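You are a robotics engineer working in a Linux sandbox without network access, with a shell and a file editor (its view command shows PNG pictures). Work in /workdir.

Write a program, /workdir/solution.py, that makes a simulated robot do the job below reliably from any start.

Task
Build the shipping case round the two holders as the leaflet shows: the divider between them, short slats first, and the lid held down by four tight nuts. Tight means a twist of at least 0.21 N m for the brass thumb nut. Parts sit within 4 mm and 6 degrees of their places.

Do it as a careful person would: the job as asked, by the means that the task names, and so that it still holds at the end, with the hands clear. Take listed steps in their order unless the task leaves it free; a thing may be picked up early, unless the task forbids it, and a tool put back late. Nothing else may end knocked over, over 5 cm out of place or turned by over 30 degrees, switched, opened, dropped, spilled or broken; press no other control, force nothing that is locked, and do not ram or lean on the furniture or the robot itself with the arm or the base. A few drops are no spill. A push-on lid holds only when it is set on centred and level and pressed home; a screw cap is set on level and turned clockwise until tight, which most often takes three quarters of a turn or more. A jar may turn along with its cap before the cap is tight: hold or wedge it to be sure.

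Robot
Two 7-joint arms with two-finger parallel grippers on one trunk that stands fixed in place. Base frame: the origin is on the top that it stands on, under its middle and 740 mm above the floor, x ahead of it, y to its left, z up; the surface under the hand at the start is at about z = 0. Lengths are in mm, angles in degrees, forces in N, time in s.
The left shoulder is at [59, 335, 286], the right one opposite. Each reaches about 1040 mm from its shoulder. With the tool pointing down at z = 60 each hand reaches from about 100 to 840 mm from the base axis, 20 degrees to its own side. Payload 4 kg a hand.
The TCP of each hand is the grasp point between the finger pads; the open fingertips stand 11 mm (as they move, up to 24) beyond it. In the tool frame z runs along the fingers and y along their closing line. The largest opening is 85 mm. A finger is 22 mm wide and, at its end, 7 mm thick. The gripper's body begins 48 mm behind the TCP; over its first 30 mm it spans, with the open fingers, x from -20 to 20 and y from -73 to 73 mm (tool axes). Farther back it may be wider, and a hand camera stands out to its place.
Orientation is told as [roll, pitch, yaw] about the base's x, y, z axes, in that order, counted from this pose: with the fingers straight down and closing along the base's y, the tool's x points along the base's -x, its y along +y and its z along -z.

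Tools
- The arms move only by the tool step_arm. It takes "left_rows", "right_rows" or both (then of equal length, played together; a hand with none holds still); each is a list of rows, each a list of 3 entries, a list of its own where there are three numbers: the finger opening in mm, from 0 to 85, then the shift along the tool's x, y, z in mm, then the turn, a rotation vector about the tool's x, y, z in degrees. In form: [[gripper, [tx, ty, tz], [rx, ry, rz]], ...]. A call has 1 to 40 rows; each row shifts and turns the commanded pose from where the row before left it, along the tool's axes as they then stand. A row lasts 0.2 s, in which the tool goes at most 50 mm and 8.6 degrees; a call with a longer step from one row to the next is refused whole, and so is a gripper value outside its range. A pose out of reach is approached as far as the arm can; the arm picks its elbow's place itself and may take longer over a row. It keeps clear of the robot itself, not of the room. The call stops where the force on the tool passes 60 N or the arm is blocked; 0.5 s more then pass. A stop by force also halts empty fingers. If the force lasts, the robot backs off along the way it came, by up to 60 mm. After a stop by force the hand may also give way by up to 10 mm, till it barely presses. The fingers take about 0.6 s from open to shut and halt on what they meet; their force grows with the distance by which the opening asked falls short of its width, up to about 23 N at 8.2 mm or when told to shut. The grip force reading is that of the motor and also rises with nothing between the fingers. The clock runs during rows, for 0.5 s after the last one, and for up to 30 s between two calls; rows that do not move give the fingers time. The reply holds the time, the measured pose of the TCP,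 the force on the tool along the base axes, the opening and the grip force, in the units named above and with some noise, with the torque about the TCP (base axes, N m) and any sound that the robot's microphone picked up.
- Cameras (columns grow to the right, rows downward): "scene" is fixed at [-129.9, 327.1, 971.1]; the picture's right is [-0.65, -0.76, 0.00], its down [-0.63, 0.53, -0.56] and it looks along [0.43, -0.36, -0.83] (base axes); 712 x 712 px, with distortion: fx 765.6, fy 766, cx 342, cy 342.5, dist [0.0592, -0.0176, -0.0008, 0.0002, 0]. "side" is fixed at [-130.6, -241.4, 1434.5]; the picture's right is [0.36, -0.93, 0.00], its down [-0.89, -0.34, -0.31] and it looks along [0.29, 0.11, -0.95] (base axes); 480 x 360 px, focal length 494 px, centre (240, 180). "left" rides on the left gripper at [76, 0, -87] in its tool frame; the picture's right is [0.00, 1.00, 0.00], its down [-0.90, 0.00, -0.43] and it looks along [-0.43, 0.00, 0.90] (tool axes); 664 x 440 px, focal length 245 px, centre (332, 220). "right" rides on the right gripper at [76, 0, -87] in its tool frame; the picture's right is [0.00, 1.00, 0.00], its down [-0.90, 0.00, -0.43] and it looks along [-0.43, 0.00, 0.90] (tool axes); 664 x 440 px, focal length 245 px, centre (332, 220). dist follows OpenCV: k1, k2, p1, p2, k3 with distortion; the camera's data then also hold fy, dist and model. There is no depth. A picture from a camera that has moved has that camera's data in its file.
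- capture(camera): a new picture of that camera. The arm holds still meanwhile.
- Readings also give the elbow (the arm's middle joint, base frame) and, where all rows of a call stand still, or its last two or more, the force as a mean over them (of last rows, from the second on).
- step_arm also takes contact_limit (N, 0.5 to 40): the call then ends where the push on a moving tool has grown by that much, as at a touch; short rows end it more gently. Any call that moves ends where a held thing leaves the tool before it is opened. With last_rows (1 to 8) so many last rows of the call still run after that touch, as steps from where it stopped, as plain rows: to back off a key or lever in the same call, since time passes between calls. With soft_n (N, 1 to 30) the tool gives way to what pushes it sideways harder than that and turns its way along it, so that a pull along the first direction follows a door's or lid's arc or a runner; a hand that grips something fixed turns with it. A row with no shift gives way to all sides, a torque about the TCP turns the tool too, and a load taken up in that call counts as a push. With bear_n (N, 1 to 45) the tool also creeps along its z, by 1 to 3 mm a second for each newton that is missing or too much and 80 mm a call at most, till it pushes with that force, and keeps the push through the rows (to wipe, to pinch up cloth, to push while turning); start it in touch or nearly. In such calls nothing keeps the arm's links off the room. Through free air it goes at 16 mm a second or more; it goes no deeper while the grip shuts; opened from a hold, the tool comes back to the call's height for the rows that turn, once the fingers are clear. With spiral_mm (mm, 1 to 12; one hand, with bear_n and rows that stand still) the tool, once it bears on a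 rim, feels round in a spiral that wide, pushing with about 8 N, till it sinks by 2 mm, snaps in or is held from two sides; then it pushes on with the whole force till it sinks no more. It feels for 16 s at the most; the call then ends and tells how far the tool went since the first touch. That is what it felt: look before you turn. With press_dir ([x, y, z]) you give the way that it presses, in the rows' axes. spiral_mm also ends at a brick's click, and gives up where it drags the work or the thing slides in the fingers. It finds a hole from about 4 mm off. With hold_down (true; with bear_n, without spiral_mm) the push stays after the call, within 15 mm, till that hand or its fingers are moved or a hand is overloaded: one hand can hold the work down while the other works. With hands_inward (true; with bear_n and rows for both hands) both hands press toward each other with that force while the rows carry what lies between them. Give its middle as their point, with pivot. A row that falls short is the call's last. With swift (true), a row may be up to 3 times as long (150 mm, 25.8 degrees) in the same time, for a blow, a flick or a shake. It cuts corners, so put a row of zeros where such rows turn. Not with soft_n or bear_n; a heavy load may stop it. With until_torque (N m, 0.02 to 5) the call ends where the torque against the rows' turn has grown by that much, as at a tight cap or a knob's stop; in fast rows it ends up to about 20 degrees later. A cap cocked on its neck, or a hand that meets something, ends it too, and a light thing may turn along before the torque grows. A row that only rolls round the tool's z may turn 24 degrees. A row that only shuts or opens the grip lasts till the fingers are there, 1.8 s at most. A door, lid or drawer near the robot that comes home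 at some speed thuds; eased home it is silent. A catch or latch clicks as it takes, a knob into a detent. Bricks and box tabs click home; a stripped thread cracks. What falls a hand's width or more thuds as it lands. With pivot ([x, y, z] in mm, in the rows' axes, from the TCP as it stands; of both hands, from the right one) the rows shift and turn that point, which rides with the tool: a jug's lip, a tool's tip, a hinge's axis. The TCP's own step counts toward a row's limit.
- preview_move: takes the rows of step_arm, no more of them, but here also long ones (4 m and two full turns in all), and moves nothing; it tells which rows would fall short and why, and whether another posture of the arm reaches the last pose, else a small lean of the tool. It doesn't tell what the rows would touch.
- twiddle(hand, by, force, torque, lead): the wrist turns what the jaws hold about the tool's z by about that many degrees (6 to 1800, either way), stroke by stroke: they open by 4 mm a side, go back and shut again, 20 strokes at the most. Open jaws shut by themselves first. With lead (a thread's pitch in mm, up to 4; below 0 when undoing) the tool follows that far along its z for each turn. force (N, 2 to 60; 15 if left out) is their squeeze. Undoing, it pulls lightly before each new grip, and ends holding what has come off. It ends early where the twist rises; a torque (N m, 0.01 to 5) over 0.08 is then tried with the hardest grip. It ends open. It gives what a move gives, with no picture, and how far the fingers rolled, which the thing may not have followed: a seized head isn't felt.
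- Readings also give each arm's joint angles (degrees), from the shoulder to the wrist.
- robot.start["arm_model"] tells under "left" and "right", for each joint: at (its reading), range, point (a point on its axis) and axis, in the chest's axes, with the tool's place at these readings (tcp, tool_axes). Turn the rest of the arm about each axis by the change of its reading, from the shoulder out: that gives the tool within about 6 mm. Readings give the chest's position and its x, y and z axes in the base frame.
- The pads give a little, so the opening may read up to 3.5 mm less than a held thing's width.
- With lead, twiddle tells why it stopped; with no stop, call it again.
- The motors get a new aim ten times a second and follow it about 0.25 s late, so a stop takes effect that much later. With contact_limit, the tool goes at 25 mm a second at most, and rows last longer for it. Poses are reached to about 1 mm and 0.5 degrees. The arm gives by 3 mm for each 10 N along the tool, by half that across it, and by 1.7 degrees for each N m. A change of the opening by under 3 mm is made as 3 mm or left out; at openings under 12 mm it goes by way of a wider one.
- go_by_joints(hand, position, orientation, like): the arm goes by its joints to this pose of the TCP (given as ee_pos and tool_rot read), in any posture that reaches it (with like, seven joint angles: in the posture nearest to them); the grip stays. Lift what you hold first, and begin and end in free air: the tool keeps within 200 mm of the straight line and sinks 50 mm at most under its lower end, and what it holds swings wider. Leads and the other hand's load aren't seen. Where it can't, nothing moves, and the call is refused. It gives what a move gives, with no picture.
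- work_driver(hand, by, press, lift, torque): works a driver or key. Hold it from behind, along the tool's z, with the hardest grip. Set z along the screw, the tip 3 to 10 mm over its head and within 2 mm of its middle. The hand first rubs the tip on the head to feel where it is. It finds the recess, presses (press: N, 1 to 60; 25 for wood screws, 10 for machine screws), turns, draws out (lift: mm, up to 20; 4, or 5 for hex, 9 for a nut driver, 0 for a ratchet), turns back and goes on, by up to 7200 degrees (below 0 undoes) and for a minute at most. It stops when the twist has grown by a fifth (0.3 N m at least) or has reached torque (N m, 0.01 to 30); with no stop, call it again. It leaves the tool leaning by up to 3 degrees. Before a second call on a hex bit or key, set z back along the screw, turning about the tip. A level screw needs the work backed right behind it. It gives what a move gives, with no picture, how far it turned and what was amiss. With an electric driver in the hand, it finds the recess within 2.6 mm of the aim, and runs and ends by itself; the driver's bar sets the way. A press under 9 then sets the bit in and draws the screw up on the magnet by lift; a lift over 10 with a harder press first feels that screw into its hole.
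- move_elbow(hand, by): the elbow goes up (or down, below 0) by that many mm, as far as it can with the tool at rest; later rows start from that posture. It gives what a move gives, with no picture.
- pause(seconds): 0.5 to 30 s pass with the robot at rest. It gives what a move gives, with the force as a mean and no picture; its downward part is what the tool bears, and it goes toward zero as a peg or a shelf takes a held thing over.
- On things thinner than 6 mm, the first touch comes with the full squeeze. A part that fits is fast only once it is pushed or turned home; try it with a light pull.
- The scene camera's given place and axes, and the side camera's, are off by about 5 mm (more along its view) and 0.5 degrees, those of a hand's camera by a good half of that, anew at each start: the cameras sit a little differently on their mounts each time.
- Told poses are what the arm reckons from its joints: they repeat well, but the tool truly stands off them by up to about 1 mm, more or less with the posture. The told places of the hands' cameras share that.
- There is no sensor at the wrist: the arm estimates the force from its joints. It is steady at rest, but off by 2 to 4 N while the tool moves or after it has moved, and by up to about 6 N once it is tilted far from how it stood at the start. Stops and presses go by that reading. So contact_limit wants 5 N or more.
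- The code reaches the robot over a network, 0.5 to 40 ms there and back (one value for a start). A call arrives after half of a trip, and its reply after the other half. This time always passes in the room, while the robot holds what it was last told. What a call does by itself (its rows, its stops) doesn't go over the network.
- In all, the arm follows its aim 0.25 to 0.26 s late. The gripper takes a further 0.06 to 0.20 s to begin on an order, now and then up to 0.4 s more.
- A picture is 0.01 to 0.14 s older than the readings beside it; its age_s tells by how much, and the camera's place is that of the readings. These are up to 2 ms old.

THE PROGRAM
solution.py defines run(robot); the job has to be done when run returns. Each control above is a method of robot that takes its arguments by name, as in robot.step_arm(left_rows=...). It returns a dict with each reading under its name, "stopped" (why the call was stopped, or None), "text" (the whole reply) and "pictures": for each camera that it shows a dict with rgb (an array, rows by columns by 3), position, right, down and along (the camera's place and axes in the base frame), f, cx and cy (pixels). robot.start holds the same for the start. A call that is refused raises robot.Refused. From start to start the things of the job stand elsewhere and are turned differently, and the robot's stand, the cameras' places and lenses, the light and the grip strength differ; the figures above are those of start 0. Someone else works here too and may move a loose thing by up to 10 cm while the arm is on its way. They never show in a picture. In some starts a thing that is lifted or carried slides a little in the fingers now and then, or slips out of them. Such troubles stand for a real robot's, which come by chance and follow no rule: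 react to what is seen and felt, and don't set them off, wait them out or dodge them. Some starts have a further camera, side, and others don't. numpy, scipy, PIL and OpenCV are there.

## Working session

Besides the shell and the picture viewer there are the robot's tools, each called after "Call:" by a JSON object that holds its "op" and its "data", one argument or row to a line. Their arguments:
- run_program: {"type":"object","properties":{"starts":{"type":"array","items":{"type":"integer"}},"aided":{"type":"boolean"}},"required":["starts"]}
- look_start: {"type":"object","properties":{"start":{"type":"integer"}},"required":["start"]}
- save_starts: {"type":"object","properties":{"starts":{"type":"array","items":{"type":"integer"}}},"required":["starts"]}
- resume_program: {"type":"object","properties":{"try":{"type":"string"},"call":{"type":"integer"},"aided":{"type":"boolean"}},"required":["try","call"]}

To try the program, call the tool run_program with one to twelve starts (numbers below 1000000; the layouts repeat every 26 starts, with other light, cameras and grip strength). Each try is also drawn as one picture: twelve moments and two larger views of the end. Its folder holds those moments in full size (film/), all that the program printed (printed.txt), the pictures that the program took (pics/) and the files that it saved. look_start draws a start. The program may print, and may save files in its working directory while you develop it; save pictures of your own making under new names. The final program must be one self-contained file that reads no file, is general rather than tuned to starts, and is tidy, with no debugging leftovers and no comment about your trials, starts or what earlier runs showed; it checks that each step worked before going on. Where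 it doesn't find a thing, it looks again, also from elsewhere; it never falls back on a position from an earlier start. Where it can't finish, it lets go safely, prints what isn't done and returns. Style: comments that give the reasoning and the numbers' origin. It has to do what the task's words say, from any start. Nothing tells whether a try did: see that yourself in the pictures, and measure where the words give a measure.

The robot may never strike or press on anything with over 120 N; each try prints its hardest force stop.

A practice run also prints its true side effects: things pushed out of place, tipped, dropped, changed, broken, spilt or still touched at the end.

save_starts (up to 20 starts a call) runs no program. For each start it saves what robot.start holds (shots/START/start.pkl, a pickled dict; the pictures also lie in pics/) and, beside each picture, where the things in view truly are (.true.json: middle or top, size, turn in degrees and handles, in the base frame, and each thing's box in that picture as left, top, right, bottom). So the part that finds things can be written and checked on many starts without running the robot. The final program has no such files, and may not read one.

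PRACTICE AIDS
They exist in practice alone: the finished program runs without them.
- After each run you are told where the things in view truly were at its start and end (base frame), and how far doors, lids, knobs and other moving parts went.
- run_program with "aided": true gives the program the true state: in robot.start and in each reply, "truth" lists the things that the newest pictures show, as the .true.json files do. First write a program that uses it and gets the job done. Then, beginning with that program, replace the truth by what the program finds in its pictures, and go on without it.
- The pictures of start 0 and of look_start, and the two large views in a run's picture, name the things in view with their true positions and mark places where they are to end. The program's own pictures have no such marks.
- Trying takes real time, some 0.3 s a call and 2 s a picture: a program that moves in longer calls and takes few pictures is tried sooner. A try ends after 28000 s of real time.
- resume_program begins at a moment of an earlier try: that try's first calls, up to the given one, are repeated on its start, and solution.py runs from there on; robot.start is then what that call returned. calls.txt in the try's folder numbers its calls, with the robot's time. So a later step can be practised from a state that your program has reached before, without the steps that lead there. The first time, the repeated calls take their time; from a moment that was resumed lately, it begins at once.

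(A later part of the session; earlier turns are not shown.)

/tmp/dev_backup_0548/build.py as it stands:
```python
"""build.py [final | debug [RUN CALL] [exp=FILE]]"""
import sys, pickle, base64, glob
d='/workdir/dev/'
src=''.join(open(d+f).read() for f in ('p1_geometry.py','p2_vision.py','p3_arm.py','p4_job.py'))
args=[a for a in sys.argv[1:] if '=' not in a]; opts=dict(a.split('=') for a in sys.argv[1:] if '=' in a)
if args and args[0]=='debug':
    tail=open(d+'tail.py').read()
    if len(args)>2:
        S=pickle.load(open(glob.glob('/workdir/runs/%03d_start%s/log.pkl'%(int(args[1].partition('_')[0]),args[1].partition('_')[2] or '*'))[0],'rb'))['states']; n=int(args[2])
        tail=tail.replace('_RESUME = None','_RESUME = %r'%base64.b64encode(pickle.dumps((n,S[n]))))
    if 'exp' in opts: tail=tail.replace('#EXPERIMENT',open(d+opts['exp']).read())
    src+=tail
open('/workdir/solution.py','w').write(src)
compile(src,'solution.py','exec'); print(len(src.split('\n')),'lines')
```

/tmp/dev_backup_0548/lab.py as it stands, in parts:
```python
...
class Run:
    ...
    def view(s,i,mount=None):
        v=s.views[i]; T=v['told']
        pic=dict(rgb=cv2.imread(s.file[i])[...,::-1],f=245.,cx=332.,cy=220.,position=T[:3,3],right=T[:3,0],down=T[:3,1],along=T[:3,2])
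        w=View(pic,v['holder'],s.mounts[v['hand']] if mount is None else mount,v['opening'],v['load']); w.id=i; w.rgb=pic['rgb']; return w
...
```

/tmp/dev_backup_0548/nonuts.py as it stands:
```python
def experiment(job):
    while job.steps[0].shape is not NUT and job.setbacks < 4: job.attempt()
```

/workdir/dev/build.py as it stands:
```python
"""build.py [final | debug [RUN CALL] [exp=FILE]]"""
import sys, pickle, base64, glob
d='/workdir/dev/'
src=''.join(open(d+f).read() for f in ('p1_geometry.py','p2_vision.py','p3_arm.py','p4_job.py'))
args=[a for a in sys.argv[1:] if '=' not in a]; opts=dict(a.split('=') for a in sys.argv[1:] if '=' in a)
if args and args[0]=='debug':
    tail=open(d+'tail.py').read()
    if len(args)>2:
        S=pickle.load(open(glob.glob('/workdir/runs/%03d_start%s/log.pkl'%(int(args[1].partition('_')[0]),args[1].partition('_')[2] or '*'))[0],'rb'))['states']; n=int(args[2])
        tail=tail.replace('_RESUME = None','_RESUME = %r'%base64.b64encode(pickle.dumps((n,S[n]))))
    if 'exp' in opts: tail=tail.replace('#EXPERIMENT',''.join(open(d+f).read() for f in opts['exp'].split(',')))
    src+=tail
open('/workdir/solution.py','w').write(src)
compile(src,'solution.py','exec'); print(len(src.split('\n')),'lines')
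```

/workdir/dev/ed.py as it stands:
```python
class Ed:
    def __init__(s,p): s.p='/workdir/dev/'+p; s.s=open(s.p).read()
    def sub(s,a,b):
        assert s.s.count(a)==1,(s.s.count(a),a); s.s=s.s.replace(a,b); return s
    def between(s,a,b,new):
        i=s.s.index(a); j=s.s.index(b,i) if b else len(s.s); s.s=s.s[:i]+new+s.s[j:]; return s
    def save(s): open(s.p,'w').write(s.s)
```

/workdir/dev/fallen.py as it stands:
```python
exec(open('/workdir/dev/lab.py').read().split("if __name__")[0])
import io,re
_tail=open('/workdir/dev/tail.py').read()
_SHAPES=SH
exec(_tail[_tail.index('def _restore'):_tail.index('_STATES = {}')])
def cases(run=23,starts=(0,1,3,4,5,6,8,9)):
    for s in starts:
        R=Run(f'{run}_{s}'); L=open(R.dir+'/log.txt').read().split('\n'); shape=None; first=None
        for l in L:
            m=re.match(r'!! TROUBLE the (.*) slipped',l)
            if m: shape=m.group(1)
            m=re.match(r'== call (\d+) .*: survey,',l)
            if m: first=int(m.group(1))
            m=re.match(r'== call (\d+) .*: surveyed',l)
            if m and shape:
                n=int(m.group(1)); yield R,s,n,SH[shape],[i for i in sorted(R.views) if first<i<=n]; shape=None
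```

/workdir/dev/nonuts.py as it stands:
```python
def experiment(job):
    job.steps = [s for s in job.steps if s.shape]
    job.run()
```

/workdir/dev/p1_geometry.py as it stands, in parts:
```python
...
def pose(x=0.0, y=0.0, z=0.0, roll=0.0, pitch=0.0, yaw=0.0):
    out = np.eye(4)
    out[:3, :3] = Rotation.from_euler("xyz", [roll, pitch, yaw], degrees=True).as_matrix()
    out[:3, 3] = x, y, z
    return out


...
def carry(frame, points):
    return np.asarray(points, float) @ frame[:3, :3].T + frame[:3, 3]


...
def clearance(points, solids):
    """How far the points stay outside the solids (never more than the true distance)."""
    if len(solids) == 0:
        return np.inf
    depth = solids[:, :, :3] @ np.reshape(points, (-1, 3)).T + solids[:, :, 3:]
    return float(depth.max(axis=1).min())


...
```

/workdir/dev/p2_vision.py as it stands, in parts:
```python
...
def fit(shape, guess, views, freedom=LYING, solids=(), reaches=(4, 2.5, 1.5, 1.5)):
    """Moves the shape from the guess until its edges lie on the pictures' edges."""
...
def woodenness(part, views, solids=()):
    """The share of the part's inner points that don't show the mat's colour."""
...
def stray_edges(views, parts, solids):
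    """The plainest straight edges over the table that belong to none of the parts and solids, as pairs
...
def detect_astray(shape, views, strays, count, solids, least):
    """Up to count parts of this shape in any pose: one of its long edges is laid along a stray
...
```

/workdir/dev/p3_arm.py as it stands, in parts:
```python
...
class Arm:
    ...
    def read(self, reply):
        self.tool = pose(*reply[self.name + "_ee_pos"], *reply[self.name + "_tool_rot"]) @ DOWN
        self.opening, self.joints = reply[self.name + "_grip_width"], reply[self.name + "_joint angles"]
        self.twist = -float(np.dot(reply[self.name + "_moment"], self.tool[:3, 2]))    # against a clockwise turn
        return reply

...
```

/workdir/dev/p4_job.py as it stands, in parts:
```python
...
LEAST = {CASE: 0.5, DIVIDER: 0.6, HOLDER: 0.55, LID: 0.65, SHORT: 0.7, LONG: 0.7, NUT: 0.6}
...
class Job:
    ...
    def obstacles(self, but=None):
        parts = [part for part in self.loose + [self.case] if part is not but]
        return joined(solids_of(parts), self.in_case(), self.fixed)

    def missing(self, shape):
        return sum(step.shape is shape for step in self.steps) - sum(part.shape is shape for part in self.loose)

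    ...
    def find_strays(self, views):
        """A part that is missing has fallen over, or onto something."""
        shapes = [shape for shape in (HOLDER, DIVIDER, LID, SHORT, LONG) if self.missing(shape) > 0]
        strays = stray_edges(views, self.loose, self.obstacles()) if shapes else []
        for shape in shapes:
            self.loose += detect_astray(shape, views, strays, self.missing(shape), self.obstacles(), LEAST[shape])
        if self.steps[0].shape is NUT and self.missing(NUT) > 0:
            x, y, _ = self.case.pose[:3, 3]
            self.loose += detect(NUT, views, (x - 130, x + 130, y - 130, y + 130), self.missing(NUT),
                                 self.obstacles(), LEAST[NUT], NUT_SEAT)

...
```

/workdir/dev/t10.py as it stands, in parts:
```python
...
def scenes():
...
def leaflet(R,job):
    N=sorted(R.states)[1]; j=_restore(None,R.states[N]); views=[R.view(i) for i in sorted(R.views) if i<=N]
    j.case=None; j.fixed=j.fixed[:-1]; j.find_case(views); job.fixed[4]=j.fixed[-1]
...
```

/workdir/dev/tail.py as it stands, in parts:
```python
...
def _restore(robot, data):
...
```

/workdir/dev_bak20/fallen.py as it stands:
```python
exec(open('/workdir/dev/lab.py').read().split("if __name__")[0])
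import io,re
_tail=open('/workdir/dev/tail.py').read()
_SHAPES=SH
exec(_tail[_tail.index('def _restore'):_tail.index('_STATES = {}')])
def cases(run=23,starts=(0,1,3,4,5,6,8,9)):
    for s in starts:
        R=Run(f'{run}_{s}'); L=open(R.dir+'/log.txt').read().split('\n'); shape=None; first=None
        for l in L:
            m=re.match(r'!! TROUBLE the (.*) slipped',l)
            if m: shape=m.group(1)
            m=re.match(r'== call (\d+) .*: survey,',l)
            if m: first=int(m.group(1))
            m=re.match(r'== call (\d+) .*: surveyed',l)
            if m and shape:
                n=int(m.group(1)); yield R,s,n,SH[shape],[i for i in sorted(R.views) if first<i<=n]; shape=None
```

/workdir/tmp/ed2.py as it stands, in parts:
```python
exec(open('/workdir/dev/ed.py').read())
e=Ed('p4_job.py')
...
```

View /workdir/tmp/a39.jpg

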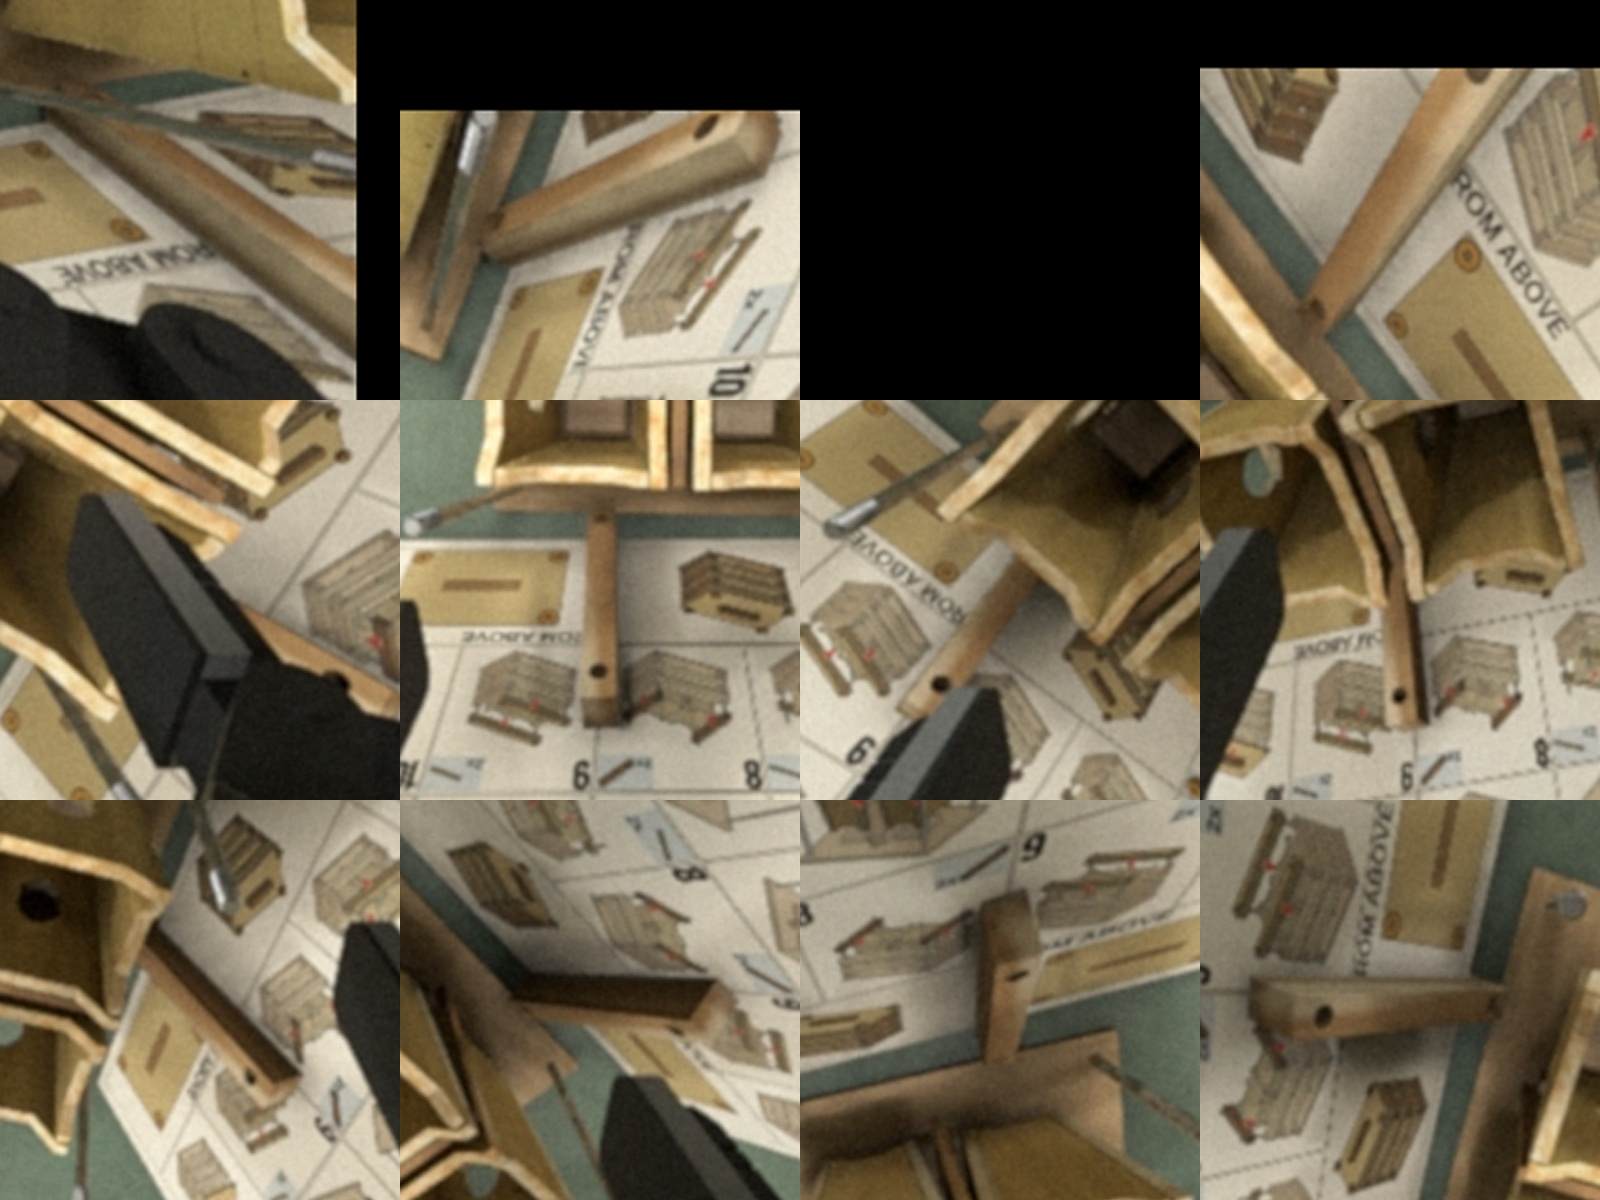

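View /workdir/tmp/a40.jpg

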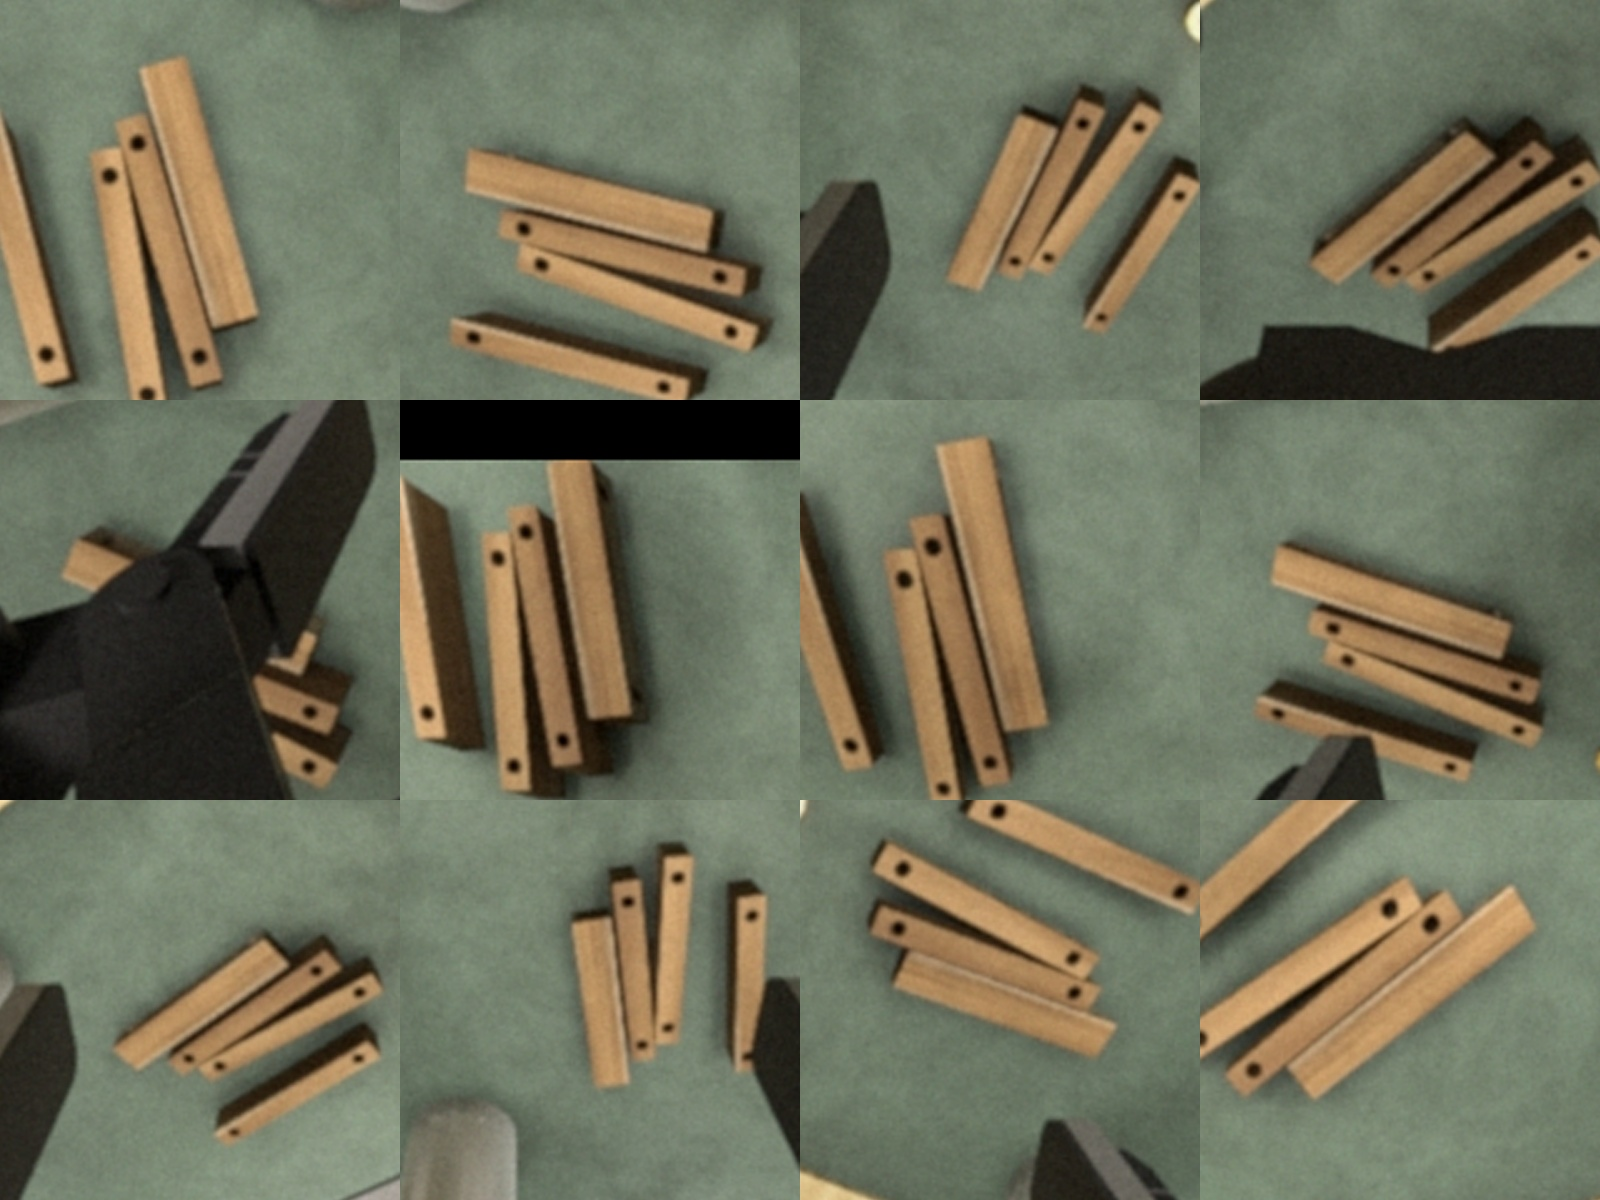

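```bash
cd /workdir && grep -n -E "==|!!|plan|astray|detect short|~~" runs/024_start0/log.txt | cut -c1-330 | tail -45; cat > tmp/d39.py <<'E'
exec(open('/workdir/dev/t10.py').read().split("if __name__")[0])
for k,(R,n,shape,ids) in enumerate(scenes()):
    if k not in (39,): continue
    job=_restore(None,R.states[n]); views=[R.view(i) for i in ids]; leaflet(R,job)
    for p in job.loose+job.built+[job.case]: p.astray=getattr(p,'astray',False)
    sol=job.obstacles(); S=stray_edges(views,job.loose,sol)
    for i,e in enumerate(S):
        if np.linalg.norm(e.mean(0)-(525,-151,75))<60: print(i,e.round().tolist())
    print(fmt(job.case.pose)); print(job.fixed[4])
    best=[]
    for pitch in (-45,-52,-60):
      for yaw in (-5,0,5):
        g=pose(525,-151,75,0,pitch,yaw)@pose(z=-13.5)
        p=fit(shape,g,views,(8,)*6,sol,(5,4,2.5,1.5)); p=fit(shape,p.pose,views,(8,)*6,sol); best.append(p)
    p=max(best,key=lambda p:p.support)
    print(fmt(p.pose),p.support,woodenness(p,views,sol),clearance(carry(p.pose,shape.inner),sol))
E
python3 tmp/d39.py
```

```text
138:== call 107 real 340s: insert, 23 steps left, next holder
163:== call 121 real 366s: put_in, 22 steps left, next holder
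164:   plan 0.1s cost 0.9 right  (484.4 -475.1 0.3 | 0.0 -0.2 5.2) tool (487.1 -510.7 140.3 | -3.8 0.2 -174.8) w8 o28 
175:== call 130 real 382s: insert, 22 steps left, next holder
202:== call 145 real 418s: put_in, 21 steps left, next short slat
203:   plan 0.3s cost 1.1 right  (252.8 -347.4 0.2 | 0.1 0.2 175.0) tool (257.4 -347.7 29.9 | -0.1 19.8 -5.0) w18 o38 
204:~~ will drop short slat after rows 17
214:== call 153 real 429s: insert, 21 steps left, next short slat
217:~~ dropping near (468.8 -142.2 255.7 | -0.1 19.7 -2.8)
220:!! TROUBLE the short slat slipped out of the fingers
222:== call 157 real 435s: survey, 21 steps left, next short slat
237:   detect short slat 1.6s (219.6 -556.5 -0.2 | -0.2 -0.2 4.2)s0.91 (203.5 -402.3 0.2 | -0.0 -0.2 2.3)s0.87 (236.2 -456.8 0.1 | 0.2 -0.1 0.5)s0.87 (205.7 -292.5 0.4 | 0.2 0.2 179.3)s0.87 (251.3 -497.5 -0.3 | -0.3 0.2 177.3)s0.81
240:   astray short slat 2.8s
241:== call 181 real 487s: put_in, 21 steps left, next short slat
242:   plan 0.3s cost 1.6 right  (205.7 -292.5 0.4 | 0.2 0.2 179.3) tool (211.8 -292.4 30.2 | -0.2 26.8 -0.9) w18 o38 
252:== call 189 real 514s: insert, 21 steps left, next short slat
272:== call 201 real 540s: put_in, 20 steps left, next short slat
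273:   plan 0.3s cost 1.9 right  (203.5 -402.3 0.2 | -0.0 -0.2 2.3) tool (209.6 -402.0 29.9 | -0.1 26.8 2.3) w18 o38 
274:~~ will drop short slat after rows 4
283:~~ dropping near (210.1 -402.6 189.9 | -0.3 26.9 1.9)
286:!! TROUBLE the short slat slipped out of the fingers
288:== call 211 real 561s: survey, 20 steps left, next short slat
303:   detect short slat 1.6s (219.6 -556.4 0.1 | -0.2 -0.2 4.2)s0.96 (236.2 -474.0 0.2 | 0.2 -0.1 5.9)s0.86 (251.6 -499.5 -0.0 | -0.4 0.1 179.6)s0.83
306:   astray short slat 3.4s (201.8 -438.3 9.0 | -90.0 0.3 -174.2)s0.94
307:== call 235 real 625s: put_in, 20 steps left, next short slat
308:   plan 1.1s cost 2.0 right  (219.6 -556.4 0.1 | -0.2 -0.2 4.2) tool (219.5 -556.4 27.5 | 0.2 0.2 -175.8) w18 o38 
318:== call 243 real 659s: insert, 20 steps left, next short slat
338:== call 255 real 680s: put_in, 19 steps left, next long slat
339:   plan 0.5s cost 0.8 left  (318.9 361.5 0.2 | -0.1 -0.0 21.1) tool (323.2 363.2 29.9 | -0.1 20.0 21.1) w18 o38 
351:== call 265 real 697s: insert, 19 steps left, next long slat
375:== call 279 real 720s: put_in, 18 steps left, next long slat
376:   plan 0.4s cost 0.8 left  (285.9 275.4 0.2 | 0.1 -0.1 3.0) tool (290.5 275.6 29.9 | 0.1 19.9 3.0) w18 o38 
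377:~~ will drop long slat after rows 29
388:== call 288 real 736s: insert, 18 steps left, next long slat
398:~~ dropping near (341.2 -101.4 237.8 | 0.0 20.0 88.9)
401:!! TROUBLE the long slat slipped out of the fingers
404:== call 297 real 752s: survey, 18 steps left, next long slat
419:   detect short slat 1.7s
422:   astray short slat 3.0s
423:   astray long slat 3.4s
425:== call 321 real 809s: put_in, 17 steps left, next short slat
426:   plan 1.3s cost 5.9 right  (251.6 -499.5 -0.0 | -0.4 0.1 179.6) tool (289.1 -500.0 29.4 | 0.5 33.9 -0.2) w18 o24 
427:~~ will drop short slat after rows 5
435:!! TROUBLE the fingers met something on the way to the short slat
437:== call 328 real 841s: end
8 [[502.0, -143.0, 63.0], [536.0, -139.0, 120.0]]
40 [[542.0, -139.0, 131.0], [512.0, -142.0, 80.0]]
63 [[548.0, -150.0, 70.0], [577.0, -148.0, 121.0]]
(403.5 -108.5 -0.3 | 0.1 -0.0 -1.3)
[[  -0.88   -0.      0.48  438.71]
 [   0.88    0.     -0.48 -444.71]
 [  -0.     -1.     -0.   -322.27]
 [   0.      1.      0.   -105.73]
 [  -0.48    0.     -0.88  234.24]
 [   0.48   -0.      0.88 -549.24]]
(536.5 -150.7 68.7 | -4.1 -59.9 5.3) 0.6333333333333333 1.0 13.055415084565254
```

```bash
cd /workdir && W=260 dev/lg 24_0 "== call 321" 0 13; python3 dev/lab.py 24_0 v 323 325 327 2>&1 | tail -1; ls runs/024_start0
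```

```text
== call 321 real 809s: put_in, 17 steps left, next short slat
   plan 1.3s cost 5.9 right  (251.6 -499.5 -0.0 | -0.4 0.1 179.6) tool (289.1 -500.0 29.4 | 0.5 33.9 -0.2) w18 o24 
~~ will drop short slat after rows 5
#322 t583.5 left {26} [417.8, 499.5, 300.3] [0.3, 0.0, 40.2] F [0.0, -1.8, -0.8] w 84.8 g0 q [-62, 19, -50, 92, 15, 76, 150]  
#323 t585.8 right {9} [289.5, -499.1, 243.1] [0.3, 34.0, -0.5] F [0.0, -2.7, 3.7] w 22.7 g0 q [-66, 53, -84, 97, 38, 111, 152]  
   fit177 short slat  [324] (251.8 -499.3 -0.5 | 0.0 0.0 179.3) moved [-0.3, -0.3, -0.5, 0.0, 0.0, -0.3] s0.98
#325 t588.1 right {5} [289.3, -501.1, 71.6] [0.2, 34.0, -0.7] F [0.9, -2.2, 3.4] w 22.7 g0 q [-63, 69, -72, 106, 53, 95, 146]  
   fit178 short slat  [326] (251.6 -499.5 -0.4 | 0.0 0.0 179.4) moved [0.2, 0.2, -0.4, 0.0, 0.0, 0.1] s0.98
   fit179 short slat  [324, 326] (251.7 -499.4 -0.6 | -0.0 -0.0 179.3) moved [-0.0, -0.1, -0.6, -0.0, -0.0, -0.1] s0.99
#327 t590.4 right {10, cl8} [289.3, -500.1, 45.7] [0.3, 34.1, -0.2] F [-0.6, -2.7, 2.6] w 23.0 g0 q [-62, 71, -69, 107, 56, 93, 145] stopped in row 8 (right hand): the force on the tool changed by as much as was asked
!! TROUBLE the fingers met something on the way to the short slat
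#328 t592.2 right {6} [289.2, -498.7, 243.7] [0.2, 34.0, -0.2] F [-0.1, -3.2, 1.6] w 22.7 g0 q [-66, 52, -83, 97, 38, 111, 153]  
== call 328 real 841s: end
KeyError: 323
calls.txt
film
film.png
log.pkl
log.txt
pics
printed.txt
solution.py
```

```bash
cd /workdir && python3 - <<'E'
exec(open('/workdir/dev/ed.py').read())
Ed('p4_job.py').sub('''        """A part that is missing has fallen over, or onto something."""
''','''        """A part that is missing has fallen over, or onto something. There its edges may show poorly,
        so less is asked of them once the work has got stuck."""
''').sub("""        for shape in shapes:
            self.loose += detect_astray(shape, views, strays, self.missing(shape), self.obstacles(), LEAST[shape])
""","""        for shape in shapes:
            least = LEAST[shape] - 0.04 * np.clip(self.setbacks - 2, 0, 3)
            self.loose += detect_astray(shape, views, strays, self.missing(shape), self.obstacles(), least)
""").save()
E
python3 dev/build.py debug exp=nonuts.py
```

```text
1791 lines
```

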